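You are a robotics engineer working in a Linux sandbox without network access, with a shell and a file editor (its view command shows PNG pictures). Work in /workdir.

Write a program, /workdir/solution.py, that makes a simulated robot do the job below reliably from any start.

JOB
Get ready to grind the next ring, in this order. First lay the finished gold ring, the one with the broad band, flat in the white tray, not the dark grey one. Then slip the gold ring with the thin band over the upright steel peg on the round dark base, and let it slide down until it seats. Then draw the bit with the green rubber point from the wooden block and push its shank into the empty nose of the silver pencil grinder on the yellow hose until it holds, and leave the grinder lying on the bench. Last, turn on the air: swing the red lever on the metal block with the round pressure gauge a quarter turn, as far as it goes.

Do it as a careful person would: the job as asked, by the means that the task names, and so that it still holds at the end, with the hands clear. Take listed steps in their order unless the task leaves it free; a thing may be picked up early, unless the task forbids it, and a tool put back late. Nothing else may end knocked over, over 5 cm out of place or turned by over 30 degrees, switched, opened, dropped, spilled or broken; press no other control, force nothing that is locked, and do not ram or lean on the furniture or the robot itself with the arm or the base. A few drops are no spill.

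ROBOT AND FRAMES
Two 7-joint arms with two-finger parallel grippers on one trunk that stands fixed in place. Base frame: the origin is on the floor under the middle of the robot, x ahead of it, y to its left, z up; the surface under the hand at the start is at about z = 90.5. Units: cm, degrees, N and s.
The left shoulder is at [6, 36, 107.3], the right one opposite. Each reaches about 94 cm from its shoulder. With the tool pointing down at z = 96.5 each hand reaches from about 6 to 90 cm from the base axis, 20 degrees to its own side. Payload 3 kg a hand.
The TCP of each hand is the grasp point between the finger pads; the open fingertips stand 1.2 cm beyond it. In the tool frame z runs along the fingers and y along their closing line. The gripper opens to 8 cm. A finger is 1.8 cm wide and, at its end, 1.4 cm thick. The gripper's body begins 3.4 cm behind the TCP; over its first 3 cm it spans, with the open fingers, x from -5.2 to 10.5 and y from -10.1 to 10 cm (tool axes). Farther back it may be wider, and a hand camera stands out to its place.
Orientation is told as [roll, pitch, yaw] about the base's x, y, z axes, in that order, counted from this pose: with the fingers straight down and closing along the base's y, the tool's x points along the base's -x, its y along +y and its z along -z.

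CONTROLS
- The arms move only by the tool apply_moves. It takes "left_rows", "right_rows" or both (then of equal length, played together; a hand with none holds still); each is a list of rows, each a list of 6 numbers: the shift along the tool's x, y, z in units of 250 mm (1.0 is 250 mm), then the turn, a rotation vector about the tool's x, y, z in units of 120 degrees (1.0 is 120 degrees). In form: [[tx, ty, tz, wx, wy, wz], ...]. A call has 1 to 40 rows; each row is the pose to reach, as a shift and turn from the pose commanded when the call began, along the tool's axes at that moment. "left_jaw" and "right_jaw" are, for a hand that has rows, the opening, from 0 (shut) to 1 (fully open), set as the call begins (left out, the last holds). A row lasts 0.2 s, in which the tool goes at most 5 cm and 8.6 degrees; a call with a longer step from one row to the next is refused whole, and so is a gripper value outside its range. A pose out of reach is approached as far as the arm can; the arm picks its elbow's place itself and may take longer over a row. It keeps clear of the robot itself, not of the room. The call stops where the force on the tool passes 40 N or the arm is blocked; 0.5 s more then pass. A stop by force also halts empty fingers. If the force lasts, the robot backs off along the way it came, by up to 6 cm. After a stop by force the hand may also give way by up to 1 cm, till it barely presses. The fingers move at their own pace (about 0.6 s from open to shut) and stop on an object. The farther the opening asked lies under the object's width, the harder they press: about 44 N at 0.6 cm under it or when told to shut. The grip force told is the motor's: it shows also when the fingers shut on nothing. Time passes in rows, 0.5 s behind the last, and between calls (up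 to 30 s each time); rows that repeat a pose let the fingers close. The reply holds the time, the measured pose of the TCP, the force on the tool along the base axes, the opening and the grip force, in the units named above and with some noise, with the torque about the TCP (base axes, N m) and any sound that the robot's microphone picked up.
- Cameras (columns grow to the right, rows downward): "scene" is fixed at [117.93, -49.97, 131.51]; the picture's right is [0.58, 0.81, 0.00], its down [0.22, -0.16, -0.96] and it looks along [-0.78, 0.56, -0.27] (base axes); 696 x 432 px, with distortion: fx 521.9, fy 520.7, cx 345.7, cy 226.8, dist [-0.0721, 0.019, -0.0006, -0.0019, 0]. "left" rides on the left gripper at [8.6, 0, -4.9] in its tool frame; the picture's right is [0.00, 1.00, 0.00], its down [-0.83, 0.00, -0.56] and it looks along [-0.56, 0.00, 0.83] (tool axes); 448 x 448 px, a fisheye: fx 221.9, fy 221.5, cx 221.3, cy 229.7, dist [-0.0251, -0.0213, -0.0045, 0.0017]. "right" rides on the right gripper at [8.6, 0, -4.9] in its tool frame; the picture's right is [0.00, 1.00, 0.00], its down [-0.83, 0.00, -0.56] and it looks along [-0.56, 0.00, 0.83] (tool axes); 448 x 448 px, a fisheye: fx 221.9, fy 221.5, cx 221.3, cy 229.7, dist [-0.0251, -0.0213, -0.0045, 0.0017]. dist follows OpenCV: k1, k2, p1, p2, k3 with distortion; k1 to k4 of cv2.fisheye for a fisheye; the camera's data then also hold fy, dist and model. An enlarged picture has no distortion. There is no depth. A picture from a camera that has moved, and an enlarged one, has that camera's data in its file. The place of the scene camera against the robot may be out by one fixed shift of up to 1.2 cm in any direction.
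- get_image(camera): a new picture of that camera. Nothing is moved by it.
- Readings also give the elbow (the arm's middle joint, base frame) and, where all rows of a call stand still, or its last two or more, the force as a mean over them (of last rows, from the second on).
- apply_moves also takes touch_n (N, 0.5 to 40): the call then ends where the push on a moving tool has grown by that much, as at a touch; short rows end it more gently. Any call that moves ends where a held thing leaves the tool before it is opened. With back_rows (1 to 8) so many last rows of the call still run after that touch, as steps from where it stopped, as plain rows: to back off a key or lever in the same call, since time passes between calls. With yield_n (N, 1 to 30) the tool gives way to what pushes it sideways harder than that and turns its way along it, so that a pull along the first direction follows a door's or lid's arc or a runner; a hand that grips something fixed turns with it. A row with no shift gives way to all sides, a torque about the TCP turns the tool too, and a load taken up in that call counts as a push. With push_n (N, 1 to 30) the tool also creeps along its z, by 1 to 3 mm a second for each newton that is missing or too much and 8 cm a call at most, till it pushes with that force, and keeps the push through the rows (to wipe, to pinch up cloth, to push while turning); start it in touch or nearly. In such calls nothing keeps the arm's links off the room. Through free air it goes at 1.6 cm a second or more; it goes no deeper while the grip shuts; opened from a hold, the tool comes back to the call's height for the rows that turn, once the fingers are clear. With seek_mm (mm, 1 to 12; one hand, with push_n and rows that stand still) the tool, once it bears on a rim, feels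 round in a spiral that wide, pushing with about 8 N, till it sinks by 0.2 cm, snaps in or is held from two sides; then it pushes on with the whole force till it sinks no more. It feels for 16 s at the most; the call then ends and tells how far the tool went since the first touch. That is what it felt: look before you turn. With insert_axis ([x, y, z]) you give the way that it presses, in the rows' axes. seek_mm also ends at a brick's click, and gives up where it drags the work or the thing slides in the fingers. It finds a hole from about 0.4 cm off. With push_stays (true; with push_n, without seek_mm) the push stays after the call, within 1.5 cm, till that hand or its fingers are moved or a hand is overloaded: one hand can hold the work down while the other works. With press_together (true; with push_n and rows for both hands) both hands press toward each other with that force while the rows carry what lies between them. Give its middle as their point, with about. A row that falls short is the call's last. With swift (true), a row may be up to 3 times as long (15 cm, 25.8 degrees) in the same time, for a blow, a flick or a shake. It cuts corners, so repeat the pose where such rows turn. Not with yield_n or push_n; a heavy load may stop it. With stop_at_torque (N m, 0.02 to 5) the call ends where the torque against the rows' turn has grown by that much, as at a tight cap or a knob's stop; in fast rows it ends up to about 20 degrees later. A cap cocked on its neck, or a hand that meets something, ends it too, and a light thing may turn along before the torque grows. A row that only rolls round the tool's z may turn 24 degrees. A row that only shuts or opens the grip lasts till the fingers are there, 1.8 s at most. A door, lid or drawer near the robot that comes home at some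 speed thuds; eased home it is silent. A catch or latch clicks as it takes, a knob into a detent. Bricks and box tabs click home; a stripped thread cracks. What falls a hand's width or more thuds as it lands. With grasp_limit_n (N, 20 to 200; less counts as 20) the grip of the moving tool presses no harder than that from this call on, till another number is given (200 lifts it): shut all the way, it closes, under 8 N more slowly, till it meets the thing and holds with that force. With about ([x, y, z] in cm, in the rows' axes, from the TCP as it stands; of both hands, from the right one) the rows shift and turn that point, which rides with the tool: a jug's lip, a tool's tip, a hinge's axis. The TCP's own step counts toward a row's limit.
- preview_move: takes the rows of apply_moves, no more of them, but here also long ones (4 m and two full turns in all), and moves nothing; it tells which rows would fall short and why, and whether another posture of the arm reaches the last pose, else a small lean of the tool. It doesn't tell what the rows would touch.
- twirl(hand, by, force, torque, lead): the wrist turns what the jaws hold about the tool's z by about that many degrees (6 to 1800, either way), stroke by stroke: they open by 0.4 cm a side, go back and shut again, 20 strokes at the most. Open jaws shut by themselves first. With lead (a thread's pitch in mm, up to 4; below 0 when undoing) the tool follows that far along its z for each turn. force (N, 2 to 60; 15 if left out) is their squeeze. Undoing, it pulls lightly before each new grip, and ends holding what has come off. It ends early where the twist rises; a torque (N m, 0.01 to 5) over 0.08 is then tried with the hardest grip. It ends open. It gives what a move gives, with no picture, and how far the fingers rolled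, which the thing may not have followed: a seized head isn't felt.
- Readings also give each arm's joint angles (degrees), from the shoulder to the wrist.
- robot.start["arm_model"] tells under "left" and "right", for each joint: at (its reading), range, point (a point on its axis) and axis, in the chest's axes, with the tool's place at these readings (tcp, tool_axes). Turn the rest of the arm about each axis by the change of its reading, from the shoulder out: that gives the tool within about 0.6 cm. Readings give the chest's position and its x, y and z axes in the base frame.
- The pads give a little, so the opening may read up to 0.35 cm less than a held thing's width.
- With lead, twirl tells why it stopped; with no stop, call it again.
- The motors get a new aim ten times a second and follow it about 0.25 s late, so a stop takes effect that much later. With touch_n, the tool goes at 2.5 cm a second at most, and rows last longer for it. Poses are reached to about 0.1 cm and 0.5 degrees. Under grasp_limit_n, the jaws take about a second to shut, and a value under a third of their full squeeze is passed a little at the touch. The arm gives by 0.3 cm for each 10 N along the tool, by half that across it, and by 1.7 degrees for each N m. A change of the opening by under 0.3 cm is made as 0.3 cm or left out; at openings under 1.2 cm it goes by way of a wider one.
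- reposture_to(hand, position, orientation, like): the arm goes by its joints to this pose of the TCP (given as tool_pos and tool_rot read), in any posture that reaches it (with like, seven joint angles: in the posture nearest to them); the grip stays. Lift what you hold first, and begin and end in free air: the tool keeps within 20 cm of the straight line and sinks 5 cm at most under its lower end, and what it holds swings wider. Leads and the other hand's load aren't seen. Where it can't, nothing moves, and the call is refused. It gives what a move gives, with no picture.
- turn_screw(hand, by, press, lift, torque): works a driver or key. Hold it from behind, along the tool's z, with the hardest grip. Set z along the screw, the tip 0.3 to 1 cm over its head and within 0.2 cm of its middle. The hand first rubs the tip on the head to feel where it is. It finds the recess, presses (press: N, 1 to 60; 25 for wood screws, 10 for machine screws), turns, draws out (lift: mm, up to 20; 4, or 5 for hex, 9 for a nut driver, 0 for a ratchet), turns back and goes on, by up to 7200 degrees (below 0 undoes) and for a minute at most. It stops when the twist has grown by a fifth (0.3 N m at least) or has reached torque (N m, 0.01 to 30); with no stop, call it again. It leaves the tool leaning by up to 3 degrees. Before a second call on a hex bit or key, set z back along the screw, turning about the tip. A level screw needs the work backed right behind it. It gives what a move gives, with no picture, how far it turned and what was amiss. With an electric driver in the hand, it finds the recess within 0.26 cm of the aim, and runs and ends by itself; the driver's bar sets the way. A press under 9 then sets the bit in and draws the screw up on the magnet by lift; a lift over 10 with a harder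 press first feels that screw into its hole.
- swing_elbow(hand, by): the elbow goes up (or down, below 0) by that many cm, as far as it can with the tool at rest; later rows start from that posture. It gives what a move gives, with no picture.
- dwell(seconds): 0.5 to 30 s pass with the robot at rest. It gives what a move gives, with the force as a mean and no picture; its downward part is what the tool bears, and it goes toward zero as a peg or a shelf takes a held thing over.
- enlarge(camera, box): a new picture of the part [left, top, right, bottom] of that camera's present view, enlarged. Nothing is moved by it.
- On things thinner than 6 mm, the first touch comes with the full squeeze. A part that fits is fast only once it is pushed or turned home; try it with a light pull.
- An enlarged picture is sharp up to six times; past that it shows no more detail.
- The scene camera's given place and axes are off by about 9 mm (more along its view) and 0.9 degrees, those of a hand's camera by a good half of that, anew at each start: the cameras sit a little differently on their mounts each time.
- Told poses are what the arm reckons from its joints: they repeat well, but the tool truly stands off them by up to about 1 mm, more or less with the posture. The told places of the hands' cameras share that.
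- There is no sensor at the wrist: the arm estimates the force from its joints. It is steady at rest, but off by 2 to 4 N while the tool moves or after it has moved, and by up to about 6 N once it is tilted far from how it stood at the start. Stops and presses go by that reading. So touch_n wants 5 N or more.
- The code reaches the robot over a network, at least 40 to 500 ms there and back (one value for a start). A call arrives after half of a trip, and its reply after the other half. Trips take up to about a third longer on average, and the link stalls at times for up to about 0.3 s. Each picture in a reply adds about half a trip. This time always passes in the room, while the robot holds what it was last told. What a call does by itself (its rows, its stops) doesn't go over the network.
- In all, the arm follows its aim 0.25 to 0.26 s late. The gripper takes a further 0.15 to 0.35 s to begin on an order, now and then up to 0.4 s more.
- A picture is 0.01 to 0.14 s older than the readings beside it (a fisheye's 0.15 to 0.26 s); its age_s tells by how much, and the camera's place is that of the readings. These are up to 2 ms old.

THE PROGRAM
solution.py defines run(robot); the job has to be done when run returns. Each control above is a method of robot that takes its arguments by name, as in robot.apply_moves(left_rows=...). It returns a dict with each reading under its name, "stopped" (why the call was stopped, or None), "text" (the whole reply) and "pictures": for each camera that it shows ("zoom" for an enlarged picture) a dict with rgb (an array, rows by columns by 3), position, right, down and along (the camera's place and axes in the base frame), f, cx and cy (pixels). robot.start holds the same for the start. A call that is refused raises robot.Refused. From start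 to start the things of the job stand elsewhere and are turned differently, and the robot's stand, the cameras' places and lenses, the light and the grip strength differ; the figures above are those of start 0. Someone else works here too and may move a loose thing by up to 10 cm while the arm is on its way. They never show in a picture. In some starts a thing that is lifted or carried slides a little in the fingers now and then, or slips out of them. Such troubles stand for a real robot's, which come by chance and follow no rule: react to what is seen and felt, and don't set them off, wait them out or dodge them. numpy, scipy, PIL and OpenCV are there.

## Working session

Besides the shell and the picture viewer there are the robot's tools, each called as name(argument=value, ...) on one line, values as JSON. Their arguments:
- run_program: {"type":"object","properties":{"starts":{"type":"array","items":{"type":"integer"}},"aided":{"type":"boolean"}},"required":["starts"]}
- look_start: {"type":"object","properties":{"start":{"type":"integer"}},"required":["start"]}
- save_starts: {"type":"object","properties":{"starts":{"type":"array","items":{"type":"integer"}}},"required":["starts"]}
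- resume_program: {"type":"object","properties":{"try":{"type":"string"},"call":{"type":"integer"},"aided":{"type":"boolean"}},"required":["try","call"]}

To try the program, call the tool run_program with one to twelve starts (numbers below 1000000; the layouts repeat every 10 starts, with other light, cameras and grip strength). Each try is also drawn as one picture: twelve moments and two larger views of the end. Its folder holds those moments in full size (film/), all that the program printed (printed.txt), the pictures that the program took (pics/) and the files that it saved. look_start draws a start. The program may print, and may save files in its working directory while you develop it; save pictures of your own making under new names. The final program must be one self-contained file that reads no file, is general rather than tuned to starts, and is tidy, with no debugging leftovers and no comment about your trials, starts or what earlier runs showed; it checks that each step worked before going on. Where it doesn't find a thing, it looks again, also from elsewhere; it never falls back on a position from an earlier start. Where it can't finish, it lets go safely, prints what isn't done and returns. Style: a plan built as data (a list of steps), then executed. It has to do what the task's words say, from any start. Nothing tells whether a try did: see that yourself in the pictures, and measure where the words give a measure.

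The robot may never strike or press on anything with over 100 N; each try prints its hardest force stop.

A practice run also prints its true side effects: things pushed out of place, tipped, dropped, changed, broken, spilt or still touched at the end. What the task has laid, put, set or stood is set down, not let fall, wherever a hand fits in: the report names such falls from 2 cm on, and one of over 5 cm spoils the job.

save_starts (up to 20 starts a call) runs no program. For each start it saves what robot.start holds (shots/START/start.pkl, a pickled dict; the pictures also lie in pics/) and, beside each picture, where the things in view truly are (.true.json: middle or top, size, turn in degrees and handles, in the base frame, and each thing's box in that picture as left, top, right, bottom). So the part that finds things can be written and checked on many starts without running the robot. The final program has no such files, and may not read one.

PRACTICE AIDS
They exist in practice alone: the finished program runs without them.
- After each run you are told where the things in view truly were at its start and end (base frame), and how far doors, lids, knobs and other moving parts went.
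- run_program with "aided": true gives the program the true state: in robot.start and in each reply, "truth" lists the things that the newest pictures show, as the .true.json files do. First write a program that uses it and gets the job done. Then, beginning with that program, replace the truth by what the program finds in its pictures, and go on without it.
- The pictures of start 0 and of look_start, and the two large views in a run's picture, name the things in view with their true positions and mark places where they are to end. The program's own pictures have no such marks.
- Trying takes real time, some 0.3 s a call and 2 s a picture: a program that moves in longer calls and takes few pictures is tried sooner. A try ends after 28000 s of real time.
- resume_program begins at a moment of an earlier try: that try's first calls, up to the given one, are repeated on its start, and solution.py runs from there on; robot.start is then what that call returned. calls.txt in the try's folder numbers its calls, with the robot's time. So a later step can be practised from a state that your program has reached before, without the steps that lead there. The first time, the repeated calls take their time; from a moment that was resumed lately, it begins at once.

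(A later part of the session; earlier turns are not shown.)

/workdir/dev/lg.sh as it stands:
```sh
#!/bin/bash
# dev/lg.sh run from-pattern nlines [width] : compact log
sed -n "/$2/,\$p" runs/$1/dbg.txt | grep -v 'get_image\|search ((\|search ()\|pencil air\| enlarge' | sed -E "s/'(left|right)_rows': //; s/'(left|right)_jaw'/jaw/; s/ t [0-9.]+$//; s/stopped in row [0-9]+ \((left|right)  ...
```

```bash
cd /workdir; sed -i 's/T green rubber point/T/' dev/lg.sh; grep -n "DROP\|!!!" runs/033_start66/dbg.txt; grep -n "DROP\|!!!" runs/033_start65/dbg.txt; grep -n "DROP\|!!!\|passed\|40 N" runs/033_start64/dbg.txt | cut -c1-300
```

```text
90:DROP 0.64 [ 53.27  37.45 102.74]
146:DROP 0.64 [ 41.99   8.98 102.74]
198:DROP 0.64 [ 41.79  16.44 102.74]
301:DROP 0.385 [ 45.26  36.72 102.74]
385:!!! the fingers don't get down beside what has fallen
438:DROP 0.385 [ 38.16  39.85 102.74]
510:!!! the ring can't be found
579:!!! the ring can't be found
648:!!! the ring can't be found
89:DROP 0.64 [ 51.99  28.77 102.8 ]
151:!!! the fingers don't get down beside what has fallen
216:!!! the fingers don't get down beside what has fallen
272:DROP 0.64 [ 42.36  31.41 102.8 ]
345:!!! the fingers don't get down beside what has fallen
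421:!!! the fingers don't get down beside what has fallen
498:!!! the fingers don't get down beside what has fallen
92:DROP 0.64 [ 51.33  14.83 102.78]
139:DROP 0.64 [ 51.32  28.72 102.78]
189:DROP 0.64 [ 39.58   7.25 102.78]
276:168 L {'touch_n': 5.0, 'left_rows': 19} [41.55, 20.63, 91.72] [0.0, -0.1, 9.9] F[-0.2, -1.0, 1.1] w3.44 stopped in row 9 (left hand): the force on the tool passed its limit at 40 N (the readings are from after the stop); the commanded pose is now the measured one  t 252.8
291:DROP 0.385 [ 43.02  37.99 102.78]
338:DROP 0.385 [ 39.56  27.08 102.78]
370:!!! the ring is no longer there
422:DROP 0.385 [ 51.82   2.28 102.78]
```

```bash
cd /workdir; sed -n 262,285p runs/033_start64/dbg.txt | cut -c1-260; echo; sed -n 85,152p runs/033_start65/dbg.txt | grep -v get_image | cut -c1-220
```

```text
    search (([41.4  20.64 90.78] 0))
 q0.98 q0.98    measure_ring ([41.48 20.6  90.99] [ 0.02 -0.01  1.  ] 0.35)
    search (([48.   -7.8  92.28] 0))
    search (([48.   -7.8  92.28] 0))
    stub_heading 204.00
    search (([48.   -7.8  92.28] 0))
    search (([51.   47.5  91.68] 84))
163 L {'left_rows': 3} [41.5, 20.7, 102.77] [-0.1, -0.1, 9.9] F[0.0, -0.9, -0.4] w3.44   t 243.1
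164 L {'touch_n': 8.0, 'left_rows': 18} [41.46, 20.53, 94.49] [-0.1, -0.1, 9.9] F[0.0, -0.3, 0.7] w3.44   t 247.3
165 enlarge {'camera': 'left', 'box': [188, 237, 268, 317]}
    search (([41.42 20.9  90.78] 0))
 q0.98 q0.99    measure_ring ([41.53 20.62 90.8 ] [0.01 0.   1.  ] 0.39)
166 L {'left_rows': 2} [41.53, 20.62, 93.68] [-0.1, -0.1, 9.9] F[-0.2, 0.3, 0.7] w3.44   t 248.8
167 L {'touch_n': 8.0, 'left_rows': 5} [41.52, 20.6, 92.33] [-0.1, -0.1, 9.9] F[0.1, -0.1, 0.6] w3.44   t 250.4
168 L {'touch_n': 5.0, 'left_rows': 19} [41.55, 20.63, 91.72] [0.0, -0.1, 9.9] F[-0.2, -1.0, 1.1] w3.44 stopped in row 9 (left hand): the force on the tool passed its limit at 40 N (the readings are from after the stop); the commanded pose is now the measured 
169 L {'left_rows': 3, 'left_jaw': 0.0} [41.56, 20.64, 91.72] [0.0, -0.1, 9.9] F[0.2, -0.7, 0.4] w1.96   t 254.4
170 L {'left_rows': 4} [41.55, 20.61, 94.23] [0.0, -0.1, 9.9] F[0.9, -1.0, -1.8] w1.96   t 255.9
      T rough ring [41.5, 20.6, 93.2] 0
171 enlarge {'camera': 'left', 'box': [186, 268, 270, 352]}
 q0.99 q0.99    measure_ring ([41.59 20.65 93.27] [-0. -0.  1.] 0.39)
172 L {'left_rows': 6} [41.49, 20.7, 102.75] [0.0, -0.1, 9.9] F[-0.5, -1.3, -0.9] w1.96   t 258.1
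      T rough ring [41.4, 20.6, 101.7] 0
173 L {'left_rows': 8} [43.08, 37.95, 102.78] [0.0, -0.1, 9.9] F[-0.8, -2.3, -0.8] w1.96   t 260.3
      T rough ring [43.0, 37.9, 101.8] 0

      T broad cast ring [51.8, 33.5, 91.2] 180
60 L {'left_rows': 9} [49.62, 36.41, 102.78] [0.2, 0.1, 59.8] F[-0.2, -0.7, 0.7] w3.16   t 104.5
61 L {'left_rows': 4} [49.54, 36.39, 112.8] [0.2, 0.1, 59.8] F[-1.5, 0.0, 0.2] w3.16   t 106.1
DROP 0.64 [ 51.99  28.77 102.8 ]
63 L {'left_rows': 10} [48.04, 49.99, 114.01] [0.0, 10.0, 0.1] F[-1.9, -0.9, 0.4] w3.16   t 109.4
65 L {'left_rows': 7} [48.0, 25.99, 114.0] [0.0, 10.0, 0.1] F[-0.5, 0.1, 0.5] w3.16   t 112.1
67 L {'left_rows': 7} [47.95, 3.98, 113.96] [0.0, 10.0, 0.1] F[-2.2, -0.9, 0.2] w3.16   t 115.0
69 L {'left_rows': 8} [72.02, 13.97, 114.11] [0.0, -5.3, -0.3] F[-1.3, -1.0, 0.7] w3.16   t 118.0
71 L {'left_rows': 9} [67.95, 42.04, 114.0] [-0.1, -4.9, 0.1] F[-1.4, -1.4, 0.2] w3.16   t 121.2
    search (([51.9  33.54 90.8 ] 0) ([48.54 21.3  90.8 ] 0) ([67.98 20.7  90.8 ] 0) ([38.34 52.5  90.8 ] 0))
    search (([45.6  8.2 92.3] 0))
73 L {'left_rows': 7, 'left_jaw': 0.42} [51.89, 33.51, 102.8] [0.3, 0.1, 0.0] F[-0.5, -1.2, 0.4] w3.47   t 124.3
74 enlarge {'camera': 'left', 'box': [186, 164, 250, 228]}
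    search (([52.32 33.6  90.8 ] 0))
 q0.97 q0.96 q0.96 q0.96    measure_ring ([51.92 33.63 91.15] [0.03 0.01 1.  ] 0.58)
    search (([45.6  8.2 92.3] 0))
    search (([45.6  8.2 92.3] 0))
    stub_heading 256.00
    search (([45.6  8.2 92.3] 0))
    search (([48.  38.  91.7] -24))
75 L {'left_rows': 10} [51.99, 33.61, 102.79] [-0.1, 0.2, 60.1] F[-0.9, -0.7, 0.7] w3.47   t 128.9
76 L {'touch_n': 8.0, 'left_rows': 18} [51.84, 33.62, 94.51] [-0.1, 0.1, 60.0] F[-2.3, 0.2, 1.6] w3.47   t 133.3
77 enlarge {'camera': 'left', 'box': [173, 228, 255, 310]}
    search (([52.22 33.57 90.8 ] 0))
 q1.00 q1.00    measure_ring ([51.91 33.7  90.94] [0.01 0.01 1.  ] 0.65)
78 L {'left_rows': 2} [51.92, 33.78, 93.66] [-0.1, 0.2, 60.0] F[-1.6, -1.1, 1.7] w3.47   t 135.2
79 L {'left_rows': 2} [51.95, 33.64, 93.68] [-0.1, 0.1, 60.0] F[-1.5, -0.8, 1.8] w3.47   t 136.4
80 L {'left_rows': 2} [51.85, 33.64, 93.75] [-0.1, 0.1, 60.0] F[-1.1, -0.5, 1.1] w3.47   t 137.7
81 L {'touch_n': 8.0, 'left_rows': 5} [51.9, 33.75, 93.23] [-0.1, 0.2, 60.0] F[0.5, -0.5, 0.1] w3.47 stopped in row 4 (left hand): the force on the tool changed by as much as was asked; the commanded pose now lies on the
      T broad cast ring [51.7, 33.6, 91.2] 180
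      T white ring tray [47.8, 37.9, 91.3] 0
    search (([57.   19.25 90.5 ] 0))
    search (([45.6  8.2 92.3] 0))
    search (([48.  38.  91.7] -24))
82 L {'left_rows': 6} [51.89, 33.73, 102.86] [-0.1, 0.1, 60.0] F[-0.9, 0.4, 0.3] w3.47   t 142.1
83 L {'left_rows': 10, 'left_jaw': 0.36} [51.9, 33.65, 102.78] [-0.1, 0.2, -0.2] F[-1.6, -0.3, 1.2] w2.88   t 144.9
84 L {'touch_n': 8.0, 'left_rows': 19} [51.95, 33.62, 94.19] [-0.1, 0.2, -0.2] F[-0.3, 0.8, 1.6] w2.88   t 149.5
85 L {'touch_n': 8.0, 'left_rows': 6} [51.99, 33.61, 93.37] [-0.2, 0.2, -0.2] F[-2.1, 0.0, 0.9] w2.88 stopped in row 5 (left hand): the force on the tool changed by as much as was asked; the commanded pose now lies on th
      T broad cast ring [51.8, 33.5, 91.2] 180
      T white ring tray [47.9, 37.9, 91.3] 0
    search (([45.6  8.2 92.3] 0))
    search (([48.  38.  91.7] -24))
86 L {'left_rows': 6} [51.85, 33.62, 102.81] [-0.1, 0.2, -0.2] F[-0.7, 0.6, -0.3] w2.88   t 154.1
87 L {'left_rows': 13, 'left_jaw': 0.36} [51.98, 33.62, 102.74] [0.0, -0.2, -89.8] F[-0.9, 0.4, -0.7] w2.88   t 157.5
88 L {'touch_n': 8.0, 'left_rows': 19} [51.98, 33.66, 94.22] [0.0, -0.2, -89.7] F[-1.8, 0.3, 1.4] w2.88   t 162.1
89 L {'touch_n': 8.0, 'left_rows': 6} [52.02, 33.62, 93.37] [0.5, -0.2, -89.7] F[-1.0, 1.8, 2.8] w2.88 stopped in row 5 (left hand): the force on the tool changed by as much as was asked; the commanded pose now lies on t
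    search (([45.6  8.2 92.3] 0))
    search (([48.  38.  91.7] -24))
90 L {'left_rows': 6} [51.91, 33.62, 102.69] [0.4, -0.2, -89.7] F[-1.2, -0.8, 0.1] w2.88   t 166.6
91 L {'left_rows': 19, 'left_jaw': 0.36} [51.96, 33.63, 102.86] [0.2, -0.1, 44.8] F[-0.4, -0.2, 0.0] w2.88   t 171.2
92 L {'touch_n': 8.0, 'left_rows': 19} [51.92, 33.61, 94.23] [0.2, -0.1, 44.7] F[-1.2, 0.3, 1.5] w2.88   t 175.8
93 L {'touch_n': 8.0, 'left_rows': 6} [52.01, 33.6, 93.35] [0.1, -0.1, 44.7] F[-1.6, 0.0, 4.1] w2.88 stopped in row 5 (left hand): the force on the tool changed by as much as was asked; the commanded pose now lies on the
    search (([45.6  8.2 92.3] 0))
    search (([48.  38.  91.7] -24))
94 L {'left_rows': 6} [51.97, 33.62, 102.79] [0.2, -0.1, 44.7] F[-1.3, -0.6, -0.4] w2.88   t 180.3
95 L {'left_rows': 13, 'left_jaw': 0.36} [51.95, 33.61, 102.77] [0.0, 0.3, -44.7] F[-0.8, -0.7, -0.1] w2.88   t 183.7
96 L {'touch_n': 8.0, 'left_rows': 19} [51.85, 33.6, 94.23] [0.0, 0.3, -44.6] F[-1.3, -0.5, 1.2] w2.88   t 188.3
97 L {'touch_n': 8.0, 'left_rows': 6} [51.93, 33.61, 93.39] [0.0, 0.3, -44.6] F[-1.7, -0.8, 3.3] w2.88 stopped in row 4 (left hand): the force on the tool changed by as much as was asked; the commanded pose now lies on t
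    search (([45.6  8.2 92.3] 0))
    search (([48.  38.  91.7] -24))
!!! the fingers don't get down beside what has fallen
98 L {'left_rows': 6} [51.9, 33.64, 102.78] [0.0, 0.3, -44.6] F[0.1, -0.9, -0.3] w2.88   t 192.7
```

```bash
cd /workdir; sed -n 298,445p runs/033_start66/dbg.txt | grep -v 'get_image\|enlarge' | cut -c1-200
```

```text
176 L {'left_rows': 9} [53.32, 36.78, 102.77] [-0.2, -0.2, 70.2] F[-1.7, 1.6, 1.1] w3.29   t 274.7
177 L {'left_rows': 4} [53.28, 36.84, 112.81] [-0.2, -0.2, 70.2] F[0.4, 0.1, 0.1] w3.29   t 276.1
DROP 0.385 [ 45.26  36.72 102.74]
179 L {'left_rows': 11} [48.0, 49.96, 113.93] [-0.2, 9.9, 0.0] F[0.3, 0.1, 1.9] w3.29   t 279.1
181 L {'left_rows': 7} [47.98, 25.96, 113.94] [0.2, 10.0, -0.3] F[-0.6, 1.0, 0.1] w3.29   t 281.2
183 L {'left_rows': 7} [48.05, 4.08, 114.02] [0.0, 9.8, 0.3] F[0.4, 1.2, 1.0] w3.29   t 283.3
185 L {'left_rows': 8} [72.03, 13.97, 113.89] [0.0, -4.6, -0.3] F[-0.3, -0.7, 1.4] w3.29   t 285.8
187 L {'left_rows': 9} [67.91, 41.97, 113.99] [0.0, -5.2, 0.0] F[-1.0, 0.2, 1.4] w3.29   t 288.3
    search (([47.94 36.66 90.74] 0) ([46.02 33.66 90.74] 0) ([67.74 20.7  90.74] 0))
    search (([44.6   5.   92.24] 0))
189 L {'left_rows': 7, 'left_jaw': 0.42} [47.95, 36.61, 102.74] [0.0, 0.1, 0.3] F[1.0, 0.8, 1.3] w3.29   t 290.9
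    search (([48.   36.96 90.74] 0))
 q0.98 q0.98    measure_ring ([47.86 36.77 91.19] [ 0.03 -0.    1.  ] 0.31)
    search (([44.6   5.   92.24] 0))
    search (([44.6   5.   92.24] 0))
    stub_heading 52.00
    search (([44.6   5.   92.24] 0))
    search (([43.75 34.25 91.64] -6))
191 L {'left_rows': 7} [47.87, 36.74, 102.74] [0.0, 0.2, 39.9] F[0.8, -0.3, 1.9] w3.29   t 294.1
192 L {'touch_n': 8.0, 'left_rows': 18} [47.87, 36.77, 94.41] [0.0, 0.2, 39.8] F[1.4, -0.9, 3.3] w3.29   t 298.3
    search (([47.92 37.19 90.74] 0))
 q1.00 q0.99    measure_ring ([47.85 36.82 91.01] [0.   0.02 1.  ] 0.38)
194 L {'left_rows': 2} [47.85, 36.88, 93.73] [0.0, 0.1, 39.8] F[1.8, 0.8, 2.0] w3.29   t 299.7
195 L {'left_rows': 2} [47.88, 36.78, 93.61] [0.0, 0.1, 39.8] F[1.9, 2.3, 1.3] w3.29   t 300.7
196 L {'left_rows': 2} [47.88, 36.78, 93.61] [0.0, 0.1, 39.8] F[1.9, 2.5, 1.5] w3.29   t 301.7
197 L {'touch_n': 8.0, 'left_rows': 5} [47.79, 36.86, 93.33] [0.1, 0.1, 39.8] F[1.4, 0.8, 1.5] w3.28 stopped in row 3 (left hand): the force on the tool changed by as much as was asked; the commanded 
      T broad cast ring [46.1, 33.9, 91.2] 180
      T white ring tray [46.2, 33.9, 91.3] 0
    search (([49.   19.75 90.44] 0))
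    search (([44.6   5.   92.24] 0))
    search (([43.75 34.25 91.64] -6))
198 L {'left_rows': 6} [47.76, 36.84, 102.77] [0.0, 0.1, 39.8] F[1.3, 0.6, -1.0] w3.29   t 305.3
199 L {'left_rows': 6, 'left_jaw': 0.36} [47.88, 36.77, 102.68] [0.0, 0.0, 75.3] F[0.2, 1.1, 0.4] w2.9   t 307.1
200 L {'touch_n': 8.0, 'left_rows': 19} [47.89, 36.77, 94.14] [0.0, 0.0, 75.2] F[-1.0, 0.4, 2.3] w2.9   t 311.5
201 L {'touch_n': 8.0, 'left_rows': 6} [47.81, 36.76, 92.35] [0.0, 0.0, 75.2] F[0.0, 1.2, 3.3] w2.9   t 313.3
202 L {'touch_n': 5.0, 'left_rows': 19} [47.8, 36.74, 92.11] [0.0, 0.0, 75.2] F[1.5, -0.7, 3.2] w2.9 stopped in row 6 (left hand): the force on the tool changed by as much as was asked; the commanded 
203 L {'touch_n': 7.0, 'left_rows': 17} [47.92, 36.76, 92.13] [0.0, 0.0, 75.2] F[-0.2, 0.2, 2.2] w2.88 stopped in row 5 (left hand): the force on the tool changed by as much as was asked; the commande
      T broad cast ring [46.2, 33.9, 91.2] 180
      T rough ring [48.1, 36.9, 91.1] 0
      T white ring tray [46.3, 33.9, 91.3] 0
    search (([44.6   5.   92.24] 0))
    search (([43.75 34.25 91.64] -6))
204 L {'left_rows': 7} [47.85, 36.74, 102.74] [0.0, 0.0, 75.2] F[0.4, 0.9, 0.7] w2.9   t 319.7
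205 L {'left_rows': 24, 'left_jaw': 0.36} [47.84, 36.76, 102.72] [0.0, 0.1, -90.1] F[-0.7, 0.7, -0.1] w2.9   t 325.1
206 L {'touch_n': 8.0, 'left_rows': 19} [47.85, 36.78, 94.14] [0.0, 0.1, -90.0] F[0.2, 1.3, 2.9] w2.9   t 329.5
207 L {'touch_n': 8.0, 'left_rows': 6} [47.9, 36.8, 92.35] [0.0, 0.1, -90.0] F[-1.7, 1.8, 3.0] w2.9   t 331.3
208 L {'touch_n': 5.0, 'left_rows': 19} [47.89, 36.79, 92.12] [0.0, 0.1, -90.0] F[-0.3, 0.6, 1.3] w2.9 stopped in row 7 (left hand): the force on the tool changed by as much as was asked; the commande
209 L {'touch_n': 7.0, 'left_rows': 17} [47.91, 36.79, 92.12] [0.0, 0.1, -90.0] F[-0.2, 0.6, 1.3] w2.9 stopped in row 5 (left hand): the force on the tool changed by as much as was asked; the commande
    search (([44.6   5.   92.24] 0))
    search (([43.75 34.25 91.64] -6))
210 L {'left_rows': 7} [47.9, 36.87, 102.74] [0.0, 0.1, -90.0] F[0.0, 1.6, -0.7] w2.9   t 337.4
211 L {'left_rows': 20, 'left_jaw': 0.36} [47.85, 36.66, 102.72] [0.1, -0.1, 45.2] F[0.5, 1.8, 1.3] w2.9   t 342.0
212 L {'touch_n': 8.0, 'left_rows': 19} [47.83, 36.77, 94.18] [0.1, -0.1, 45.1] F[-0.2, 1.0, 2.4] w2.9   t 346.4
213 L {'touch_n': 8.0, 'left_rows': 6} [47.88, 36.8, 93.3] [0.1, -0.1, 45.1] F[0.4, 1.5, 4.0] w2.9 stopped in row 4 (left hand): the force on the tool changed by as much as was asked; the commanded po
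      T rough ring [48.1, 36.8, 91.1] 0
    search (([44.6   5.   92.24] 0))
    search (([43.75 34.25 91.64] -6))
214 L {'left_rows': 6} [47.84, 36.85, 102.73] [0.1, -0.1, 45.1] F[0.7, 0.6, -0.5] w2.9   t 350.2
215 L {'left_rows': 14, 'left_jaw': 0.36} [47.85, 36.79, 102.75] [-0.2, -0.3, -45.3] F[-0.6, 0.5, -0.4] w2.9   t 353.6
216 L {'touch_n': 8.0, 'left_rows': 19} [47.88, 36.79, 94.13] [-0.2, -0.3, -45.2] F[0.3, 0.1, 1.6] w2.9   t 358.0
217 L {'touch_n': 8.0, 'left_rows': 6} [47.89, 36.79, 93.32] [-0.1, -0.3, -45.2] F[-1.0, 1.2, 3.9] w2.88 stopped in row 5 (left hand): the force on the tool changed by as much as was asked; the comman
    search (([44.6   5.   92.24] 0))
    search (([43.75 34.25 91.64] -6))
218 L {'left_rows': 6} [47.83, 36.77, 102.73] [-0.2, -0.4, -45.2] F[0.4, 2.0, -0.2] w2.9   t 362.1
219 L {'left_rows': 20, 'left_jaw': 0.0} [50.57, 36.74, 102.66] [0.2, -0.2, 90.1] F[1.2, 1.3, 1.2] w0.0   t 366.7
220 L {'touch_n': 8.0, 'left_rows': 19} [50.55, 36.75, 94.23] [0.1, -0.2, 90.0] F[0.5, 1.8, 1.3] w0.0   t 371.1
221 L {'touch_n': 8.0, 'left_rows': 6} [50.5, 36.83, 92.29] [0.1, -0.2, 90.0] F[0.4, 1.0, 2.4] w0.0   t 372.9
222 L {'touch_n': 5.0, 'left_rows': 19} [50.5, 36.83, 92.12] [0.1, -0.2, 90.0] F[0.2, 1.4, 2.8] w0.0 stopped in row 6 (left hand): the force on the tool changed by as much as was asked; the commanded 
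      T rough ring [48.2, 36.9, 91.1] 0
223 L {'touch_n': 7.0, 'left_rows': 17} [50.52, 36.82, 92.12] [0.1, -0.2, 90.0] F[1.2, 0.6, 3.0] w0.0 stopped in row 5 (left hand): the force on the tool changed by as much as was asked; the commanded
224 L {'left_rows': 7} [50.44, 36.8, 102.71] [0.1, -0.2, 90.0] F[1.4, 0.2, -1.1] w0.0   t 378.3
      T rough ring [48.1, 36.9, 91.1] 0
225 L {'left_rows': 3, 'left_jaw': 0.0} [45.24, 36.84, 102.74] [0.1, -0.2, 90.0] F[2.7, 0.3, 0.5] w0.0   t 379.5
226 L {'touch_n': 8.0, 'left_rows': 19} [45.21, 36.73, 94.16] [0.2, -0.2, 90.0] F[-0.3, 0.3, 2.5] w0.0   t 383.9
227 L {'touch_n': 8.0, 'left_rows': 6} [45.27, 36.73, 92.35] [0.1, -0.2, 90.0] F[0.6, 0.0, 1.7] w0.0   t 385.7
228 L {'touch_n': 5.0, 'left_rows': 19} [45.27, 36.74, 92.12] [0.1, -0.2, 90.0] F[-0.1, 1.7, 2.5] w0.0 stopped in row 5 (left hand): the force on the tool changed by as much as was asked; the commande
      T rough ring [48.2, 36.9, 91.1] 0
229 L {'touch_n': 7.0, 'left_rows': 17} [45.25, 36.77, 92.12] [0.0, -0.2, 90.0] F[0.3, 1.3, 2.3] w0.0 stopped in row 5 (left hand): the force on the tool changed by as much as was asked; the commanded
      T rough ring [48.1, 36.9, 91.1] 0
!!! the fingers don't get down beside what has fallen
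230 L {'left_rows': 7} [45.2, 36.75, 102.71] [0.0, -0.2, 90.0] F[-0.2, 1.3, 0.6] w0.0   t 390.9
231 L {'left_rows': 14} [39.99, 41.04, 117.03] [-0.1, 9.9, -0.1] F[0.7, 1.4, 0.3] w0.0   t 394.3
233 L {'left_rows': 8} [40.02, 16.97, 116.98] [0.0, 9.9, 0.0] F[-0.4, 2.3, 0.4] w0.0   t 396.7
235 L {'left_rows': 7} [40.03, -4.91, 117.07] [0.0, 9.9, 0.0] F[-0.5, 1.0, 1.4] w0.0   t 398.8
237 L {'left_rows': 8} [64.02, 5.1, 116.92] [-0.1, -4.9, -0.1] F[-0.9, 2.0, 0.4] w0.0   t 401.3
239 L {'left_rows': 9} [59.9, 32.99, 116.94] [0.1, -4.8, 0.3] F[0.6, 0.3, 1.0] w0.0   t 404.0
    search (([48.18 36.9  90.74] 0) ([46.14 33.9  90.74] 0) ([68.1  20.34 90.74] 0))
    search (([44.2   4.8  92.24] 0))
241 L {'left_rows': 6, 'left_jaw': 0.42} [48.19, 36.86, 102.79] [-0.3, -0.1, -0.2] F[0.0, 1.6, 1.2] w3.4   t 406.3
    search (([48.36 37.08 90.74] 0))
 q0.98 q0.98    measure_ring ([48.06 36.87 91.23] [ 0.03 -0.    1.  ] 0.31)
    search (([44.2   4.8  92.24] 0))
    search (([44.2   4.8  92.24] 0))
    stub_heading 52.00
    search (([44.2   4.8  92.24] 0))
    search (([46.   34.   91.64] -6))
243 L {'left_rows': 12} [48.07, 36.84, 102.76] [0.2, -0.2, 80.2] F[1.0, 1.8, 1.1] w3.4   t 410.4
244 L {'touch_n': 8.0, 'left_rows': 18} [48.09, 36.87, 94.39] [0.2, -0.2, 80.1] F[-1.0, 0.7, 1.3] w3.4   t 414.6
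    search (([48.36 37.05 90.74] 0))
 q0.98 q0.99    measure_ring ([48.06 36.87 91.  ] [-0.    0.01  1.  ] 0.39)
246 L {'left_rows': 2} [48.1, 36.87, 93.63] [0.1, -0.2, 80.1] F[-0.8, 1.0, 2.5] w3.4   t 415.9
247 L {'touch_n': 8.0, 'left_rows': 5} [48.02, 36.85, 92.32] [0.2, -0.2, 80.1] F[1.1, 0.2, 2.2] w3.4   t 417.5
248 L {'touch_n': 5.0, 'left_rows': 19} [48.07, 36.88, 92.12] [0.1, -0.2, 80.1] F[-0.2, 0.4, 2.6] w3.4 stopped in row 6 (left hand): the force on the tool changed by as much as was asked; the commande
      T rough ring [48.2, 36.9, 91.1] 0
249 L {'touch_n': 7.0, 'left_rows': 17} [48.1, 36.92, 92.12] [0.1, -0.2, 80.1] F[0.3, 0.2, 2.2] w3.4 stopped in row 5 (left hand): the force on the tool changed by as much as was asked; the commanded 
      T broad cast ring [46.2, 34.0, 91.2] 180
      T white ring tray [46.3, 34.0, 91.3] 0
250 L {'left_rows': 3, 'left_jaw': 0.0} [48.05, 36.91, 92.12] [0.1, -0.2, 80.1] F[0.8, 0.4, 1.1] w1.98   t 422.5
      T broad cast ring [46.1, 34.0, 91.2] 180
      T rough ring [48.1, 36.9, 91.1] 0
      T white ring tray [46.2, 34.0, 91.3] 0
251 L {'left_rows': 4} [48.04, 36.89, 94.6] [0.1, -0.2, 80.1] F[0.4, 1.8, -0.8] w1.98   t 423.9
      T rough ring [48.1, 37.0, 93.6] 0
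 q1.00 q1.00    measure_ring ([48.01 37.   93.41] [-0. -0.  1.] 0.39)
253 L {'left_rows': 6} [48.04, 36.89, 102.76] [0.1, -0.2, 80.1] F[0.0, 1.4, 0.3] w1.98   t 426.0
      T rough ring [48.1, 37.0, 101.7] 0
254 L {'left_rows': 6} [38.21, 39.82, 102.68] [0.1, -0.2, 80.1] F[1.2, 1.1, 0.5] w1.98   t 427.8
      T rough ring [38.3, 39.9, 101.6] 0
255 L {'left_rows': 4, 'left_jaw': 0.41} [45.44, 43.19, 102.81] [0.2, -0.2, 80.1] F[-1.4, 0.5, 0.4] w3.28  thud t 429.2
      T rough ring [-16.7, 33.5, 4.2] 84
256 L {'left_rows': 9} [45.42, 43.17, 102.79] [0.1, -0.2, 80.1] F[-0.9, 0.6, -0.3] w3.28  thud t 431.6
      T rough ring [-24.8, 31.7, 0.2] 180
257 L {'left_rows': 4} [45.34, 43.22, 112.78] [0.1, -0.2, 80.1] F[0.3, 1.4, 0.0] w3.28   t 433.0
DROP 0.385 [ 38.16  39.85 102.74]
259 L {'left_rows': 12} [44.04, 43.97, 116.01] [-0.2, 10.1, 0.1] F[0.2, 1.0, -0.4] w3.28   t 436.2
261 L {'left_rows': 7} [43.93, 19.95, 115.89] [0.2, 10.0, -0.1] F[0.2, 0.7, 1.5] w3.28   t 438.3
263 L {'left_rows': 7} [44.02, -1.98, 115.91] [0.1, 9.9, 0.0] F[0.1, 0.6, 1.4] w3.28   t 440.4
265 L {'left_rows': 8} [67.96, 7.91, 116.1] [-0.1, -5.0, 0.0] F[0.9, 0.8, 0.0] w3.28   t 443.5
```

```bash
cd /workdir; for s in 64 65 66 67; do echo == $s; grep "DROP\|!!!\|T rough\|T broad" runs/033_start$s/dbg.txt | grep -B2 "DROP" | grep -v "^--" | cut -c1-80; done; sed -n 355,372p runs/033_start64/dbg.txt | cut -c1-200; cat src/35_shapes.py src/40_search.py
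```

```text
== 64
      T broad cast ring [51.4, 14.8, 101.9] 0
      T broad cast ring [53.7, 16.2, 90.8] 0
DROP 0.64 [ 51.33  14.83 102.78]
      T broad cast ring [51.5, 28.7, 101.8] 0
      T broad cast ring [47.3, 29.6, 90.8] 180
DROP 0.64 [ 51.32  28.72 102.78]
      T broad cast ring [39.4, 7.3, 101.9] 180
      T broad cast ring [40.9, 6.0, 90.8] 180
DROP 0.64 [ 39.58   7.25 102.78]
      T rough ring [43.0, 37.9, 101.8] 0
      T rough ring [44.1, 38.5, 90.7] 0
DROP 0.385 [ 43.02  37.99 102.78]
      T rough ring [39.6, 27.1, 101.8] 0
      T rough ring [37.6, 24.9, 90.7] 0
DROP 0.385 [ 39.56  27.08 102.78]
      T rough ring [51.9, 2.3, 101.7] 0
      T rough ring [53.7, 5.5, 90.7] 0
DROP 0.385 [ 51.82   2.28 102.78]
== 65
      T broad cast ring [51.9, 28.7, 101.7] 0
      T broad cast ring [51.8, 33.5, 91.2] 180
DROP 0.64 [ 51.99  28.77 102.8 ]
      T broad cast ring [42.1, 31.2, 101.8] 180
      T broad cast ring [40.0, 32.1, 91.2] 180
DROP 0.64 [ 42.36  31.41 102.8 ]
== 66
      T broad cast ring [53.3, 37.4, 101.8] 0
      T broad cast ring [44.6, 36.1, 91.2] 180
DROP 0.64 [ 53.27  37.45 102.74]
      T broad cast ring [42.1, 8.9, 101.8] 180
      T broad cast ring [44.0, 11.8, 90.8] 180
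DROP 0.64 [ 41.99   8.98 102.74]
      T broad cast ring [41.9, 16.5, 101.8] 179
      T broad cast ring [43.1, 15.2, 90.8] 180
DROP 0.64 [ 41.79  16.44 102.74]
      T rough ring [45.3, 36.7, 101.7] 0
      T rough ring [48.0, 36.8, 91.1] 0
DROP 0.385 [ 45.26  36.72 102.74]
      T rough ring [-16.7, 33.5, 4.2] 84
      T rough ring [-24.8, 31.7, 0.2] 180
DROP 0.385 [ 38.16  39.85 102.74]
== 67
      T broad cast ring [55.3, 38.3, 101.7] 2
      T broad cast ring [53.5, 39.9, 91.2] 0
DROP 0.64 [ 55.19  38.38 102.79]
      T broad cast ring [47.1, 16.7, 101.7] 0
      T broad cast ring [47.6, 19.3, 90.8] 0
DROP 0.64 [ 47.05  16.81 102.79]
      T broad cast ring [48.9, 28.2, 101.7] 0
      T broad cast ring [48.1, 25.9, 92.6] 180
DROP 0.64 [ 48.96  28.17 102.79]
      T rough ring [48.9, 21.0, 101.8] 0
      T rough ring [52.7, 19.6, 90.7] 0
DROP 0.385 [ 49.07  20.96 102.79]
      T rough ring [48.5, -1.5, 101.7] 1
      T rough ring [49.5, -3.1, 90.7] 0
DROP 0.385 [ 48.48  -1.52 102.79]
      T rough ring [40.6, 21.2, 101.7] 0
      T rough ring [38.7, 18.3, 90.7] 0
DROP 0.385 [ 40.65  21.34 102.79]
    search (([48.4  -7.4  92.28] 0))
219 L {'left_rows': 8, 'left_jaw': 0.42} [38.02, 24.9, 102.85] [0.1, 0.0, 0.1] F[0.0, 0.0, -1.2] w3.25   t 324.2
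220 enlarge {'camera': 'left', 'box': [193, 170, 257, 234]}
    search (([37.92 24.96 90.78] 0))
 q0.90 q0.89 q0.66 q0.92    measure_ring ([37.56 25.   91.04] [0.05 0.01 1.  ] 0.38)
    search (([48.4  -7.4  92.28] 0))
    search (([48.4  -7.4  92.28] 0))
    stub_heading 204.00
    search (([48.4  -7.4  92.28] 0))
    search (([50.75 46.75 91.68] 84))
221 L {'left_rows': 3} [37.62, 25.01, 102.83] [-0.4, 0.1, 9.8] F[0.2, 0.2, 0.5] w3.25   t 326.7
222 L {'touch_n': 8.0, 'left_rows': 18} [37.45, 25.04, 94.4] [-0.4, 0.1, 9.7] F[-0.7, -0.6, 0.2] w3.25   t 330.9
223 enlarge {'camera': 'left', 'box': [186, 240, 266, 320]}
    search (([37.74 24.7  90.78] 0))
 q0.78 q0.81 q0.36 q0.37    measure_ring ([37.58 24.97 90.74] [0.02 0.   1.  ] 0.68)
!!! the ring is no longer there
224 L {'left_rows': 6} [37.48, 25.0, 102.83] [-0.4, 0.1, 9.7] F[-1.2, -0.4, -1.5] w3.25   t 333.4
225 L {'left_rows': 8} [44.01, 44.06, 116.0] [0.1, 10.3, 0.3] F[-1.2, -2.1, -0.3] w3.25   t 335.6
# ---------------------------------------------------------------- the shapes of the things (cm)

BROAD_BAND, THIN_BAND = 0.64, 0.385
PEG_BASE, PEG_HEIGHT = 1.88, 8.52
BIT_HEAD, BIT_STANDING, BIT_LENGTH = 1.68, 2.9, 4.07


def turned(origin, axis, profile, sides=32):
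    """Sections of a turned part; the profile holds (distance along the axis, radius)."""
    axis, profile = unit(axis), np.array(profile, float)
    a, b = across(axis)
    angles = np.linspace(0, 2 * np.pi, sides, endpoint=False)[:, None]
    return origin + profile[:, :1, None] * axis + profile[:, 1:, None] * (np.cos(angles) * a + np.sin(angles) * b)


def ring_sections(middle, axis, band):
    angles = np.linspace(0, 2 * np.pi, 12, endpoint=False)
    squared = [np.sign(v) * np.abs(v) ** (2 / 3) for v in (np.sin(angles), np.cos(angles))]
    sections = turned(middle, axis, np.stack([band / 2 * squared[0], 0.9 + 0.097 * squared[1]], 1), 40).swapaxes(0, 1)
    return np.concatenate([sections, sections[:1]])


def block(middle, axes, half):
    corners = np.array([[[x, y, z] for y, z in ((-1, -1), (-1, 1), (1, 1), (1, -1))] for x in (-1, 1)])
    return middle + (corners * half) @ axes.T


def finger_parts(place, axes, opening):
    return [(block(place + axes @ [0, side * (opening / 2 + 0.7), 0.2], axes, [0.9, 0.7, 1.05]), None) for side in (-1, 1)]


def tilted(axis, by):
    """An axis, leant by two small amounts square to it."""
    return unit(axis + np.asarray(by) @ across(axis))


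def peg_parts(foot):
    dome = [(PEG_HEIGHT - 0.34 + 0.34 * np.sin(a), 0.27 + 0.34 * np.cos(a)) for a in np.radians([0, 30, 60, 90])]
    return [(turned(foot, UP, [(0, 3.55), (PEG_BASE - 0.15, 3.55), (PEG_BASE, 3.4)], 48), "dark"),
            (turned(foot, UP, [(PEG_BASE, 0.98), *dome]), "steel")]


def tray_parts(foot, yaw):
    angles = np.radians(np.linspace(0, 90, 5) + 90 * np.arange(4)[:, None]).ravel()
    corners = np.repeat([[1, 1], [-1, 1], [-1, -1], [1, -1]], 5, 0)
    rims = [np.c_[corners * (np.array([5.9, 3.9]) - inset) + np.c_[np.cos(angles), np.sin(angles)], np.full(20, z)]
            for inset, z in ((0.4, 0.0), (0.0, 1.5))]
    return [(foot + np.array(rims) @ spin(UP, yaw).T, "steel")]


def bit_parts(point, axis, length):
    """`point` is the tip of the green head, and `axis` runs from there down the shank."""
    return [(turned(point, axis, [(BIT_HEAD, 0.15), (length, 0.15)], 16), "steel"),
            (turned(point, axis, [(0, 0.095), (0.69, 0.31), (BIT_HEAD, 0.31)], 24), "green")]


def nose_parts(tip, axis, length=5.0):
    """The grinder's front end; `axis` runs out of the nose."""
    return [(turned(tip, axis, [(-length, 0.8), (-2.17, 0.8), (-1.87, 0.61), (-1.4, 0.61)]), "steel"),
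            (turned(tip, axis, [(-1.4, 0.775), (-0.98, 0.775), (-0.9, 0.7)]), "dark"),
            (turned(tip, axis, [(-0.9, 0.41), (0, 0.41)]), "dark")]


def grinder_parts(tip, axis):
    tail = [(-14.9, 0.5), (-14.5, 0.68), (-12.55, 0.72), (-12.5, 0.52), (-10.7, 0.8), (-10.4, 0.86), (-8.7, 0.86)]
    return [(turned(tip, axis, [(-15.6, 0.3), (-14.9, 0.3)], 16), "yellow"), (turned(tip, axis, tail, 16), "steel"),
            *nose_parts(tip, axis, 8.7)]


def lever_parts(middle, yaw):
    return [(block(middle, spin(UP, yaw), [2.83, 0.54, 0.24]), "red")]


# ---------------------------------------------------------------- searching the bench

def hoop(inner, outer):
    return lambda u, v: (np.hypot(u, v) >= inner) & (np.hypot(u, v) <= outer)


def arc(inner, outer, yaw):
    return lambda u, v: hoop(inner, outer)(u, v) & (np.abs(wrap(np.degrees(np.arctan2(v, u)) - yaw)) <= 45)


def bars(start, end, inner, outer):
    return lambda u, v: (u >= start) & (u <= end) & (np.abs(v) >= inner) & (np.abs(v) <= outer)


def border(length, width, breadth):
    return lambda u, v: np.abs(np.maximum(np.abs(u) - length, np.abs(v) - width) - breadth / 2) <= breadth / 2


# How a thing looks from above: at which height over the bench, its reach from its origin, the headings to try, and
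# its signs. A sign is a colour, a region, and the colour's shares of that region that count as worst and as best.
Pattern = namedtuple("Pattern", "height reach headings signs")
RING = Pattern(0.3, 2.3, [0], [("warm", hoop(0.65, 1.1), 0.08, 0.6), ("warm", hoop(1.5, 2.3), 0.55, 0.0),
                               ("warm", hoop(0, 0.4), 0.95, 0.45), ("brown", hoop(0, 2.3), 0.15, 0.0),
                               ("cold", hoop(0, 2.3), 0.5, 0.0), ("yellow", hoop(0, 1.1), 0.2, 0.0),
                               *[("warm", arc(0.65, 1.1, yaw), -0.06, 0.15) for yaw in (0, 90, 180, 270)]])
PEG = Pattern(1.8, 6.0, [0], [("dark", hoop(0, 3.3), 0.15, 0.7), ("dark", hoop(4.4, 6.0), 0.45, 0.0),
                              ("edge", hoop(3.2, 4.0), 0.1, 0.7), ("cold", hoop(0, 6.0), 0.25, 0.0)])
TRAY = Pattern(1.2, 11.0, range(-90, 90, 6), [("white", bars(-6.4, 6.4, 0, 4.4), 0.2, 0.9),
                                              ("white", border(7.2, 5.2, 1.5), 0.8, 0.0),
                                              ("edge", border(6.4, 4.4, 0.8), 0.0, 0.8)])
BIT = Pattern(4.2, 2.5, [0], [("green", hoop(0, 0.4), 0.05, 0.9), ("cold", hoop(1.8, 2.5), 0.45, 0.0)])
FALLEN_BIT = BIT._replace(height=0.3)
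GRINDER = Pattern(0.9, 17.0, range(0, 360, 3),
                  [("edge", bars(-14, 0, 0, 0.9), 0.3, 1.0), ("edge", bars(-14, -2, 1.6, 2.6), 1.0, 0.0),
                   ("grey", bars(-14.4, -1, 0, 0.7), 0.75, 1.0), ("yellow", bars(-16.2, -15.3, 0, 0.3), 0.1, 0.9),
                   ("yellow", bars(-14.6, -13, 0, 1.4), 0.12, 0.0)])
LEVER = Pattern(6.4, 5.0, range(0, 180, 6), [("red", bars(-2.6, 2.6, 0, 0.4), 0.3, 1.0),
                                             ("red", border(3.3, 1.0, 1.2), 0.2, 0.0)])
CLEARING = Pattern(0.0, 12.0, [0], [("edge", hoop(0, 6), 0.5, 0.0), ("grey", hoop(0, 9), 0.8, 1.0),
                                    ("dark", hoop(0, 12), 0.25, 0.0), ("white", hoop(0, 9), 0.6, 0.0)])


def chart(views, plan):
    """The tones on a plan, each cell drawn mostly from the nearest camera that shows it."""
    total, weights = 0.0, 1e-9
    for view in views:
        colours, shown = plan.draw(view)
        weight = (shown * (30 / np.linalg.norm(plan.points - view.eye, axis=-1)) ** 8)[..., None]
        total, weights = total + (tones(colours) - view.cast) * weight, weights + weight
    return total / weights


def search(pattern, views, middle, half, count=1):
    """The likeliest (place, heading) pairs of a pattern within `half` of a point on the bench, best first."""
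    cell = float(np.clip(pattern.reach / 30, 0.12, 0.25))
    plan = Plan(middle, np.add(half, pattern.reach), cell, middle[2] + pattern.height)
    tone = blur(chart(views, plan), 0.7)
    layers = {colour: tint(colour, tone) for colour, *_ in pattern.signs}
    reach = int(pattern.reach / cell)
    x, y = np.mgrid[-reach:reach + 1, -reach:reach + 1] * cell
    scores = np.ones((len(pattern.headings), *plan.shape), np.float32)
    for score, (cos, sin, _) in zip(scores, map(along, pattern.headings)):
        for colour, region, worst, best in pattern.signs:
            kernel = np.float32(region(x * cos + y * sin, y * cos - x * sin))
            score *= ramp(cv2.filter2D(layers[colour], -1, kernel / kernel.sum()), worst, best)
    best = np.where((np.abs(plan.points - middle)[..., :2] <= half).all(-1), scores.max(0), 0)
    found = []
    while len(found) < count and best.max() > 0.12:
        cell_at = np.unravel_index(best.argmax(), best.shape)
        found.append((plan.points[cell_at], pattern.headings[scores[(..., *cell_at)].argmax()]))
        best[np.linalg.norm(plan.points - plan.points[cell_at], axis=-1) < max(2.0, pattern.reach / 2)] = 0
    return found
```

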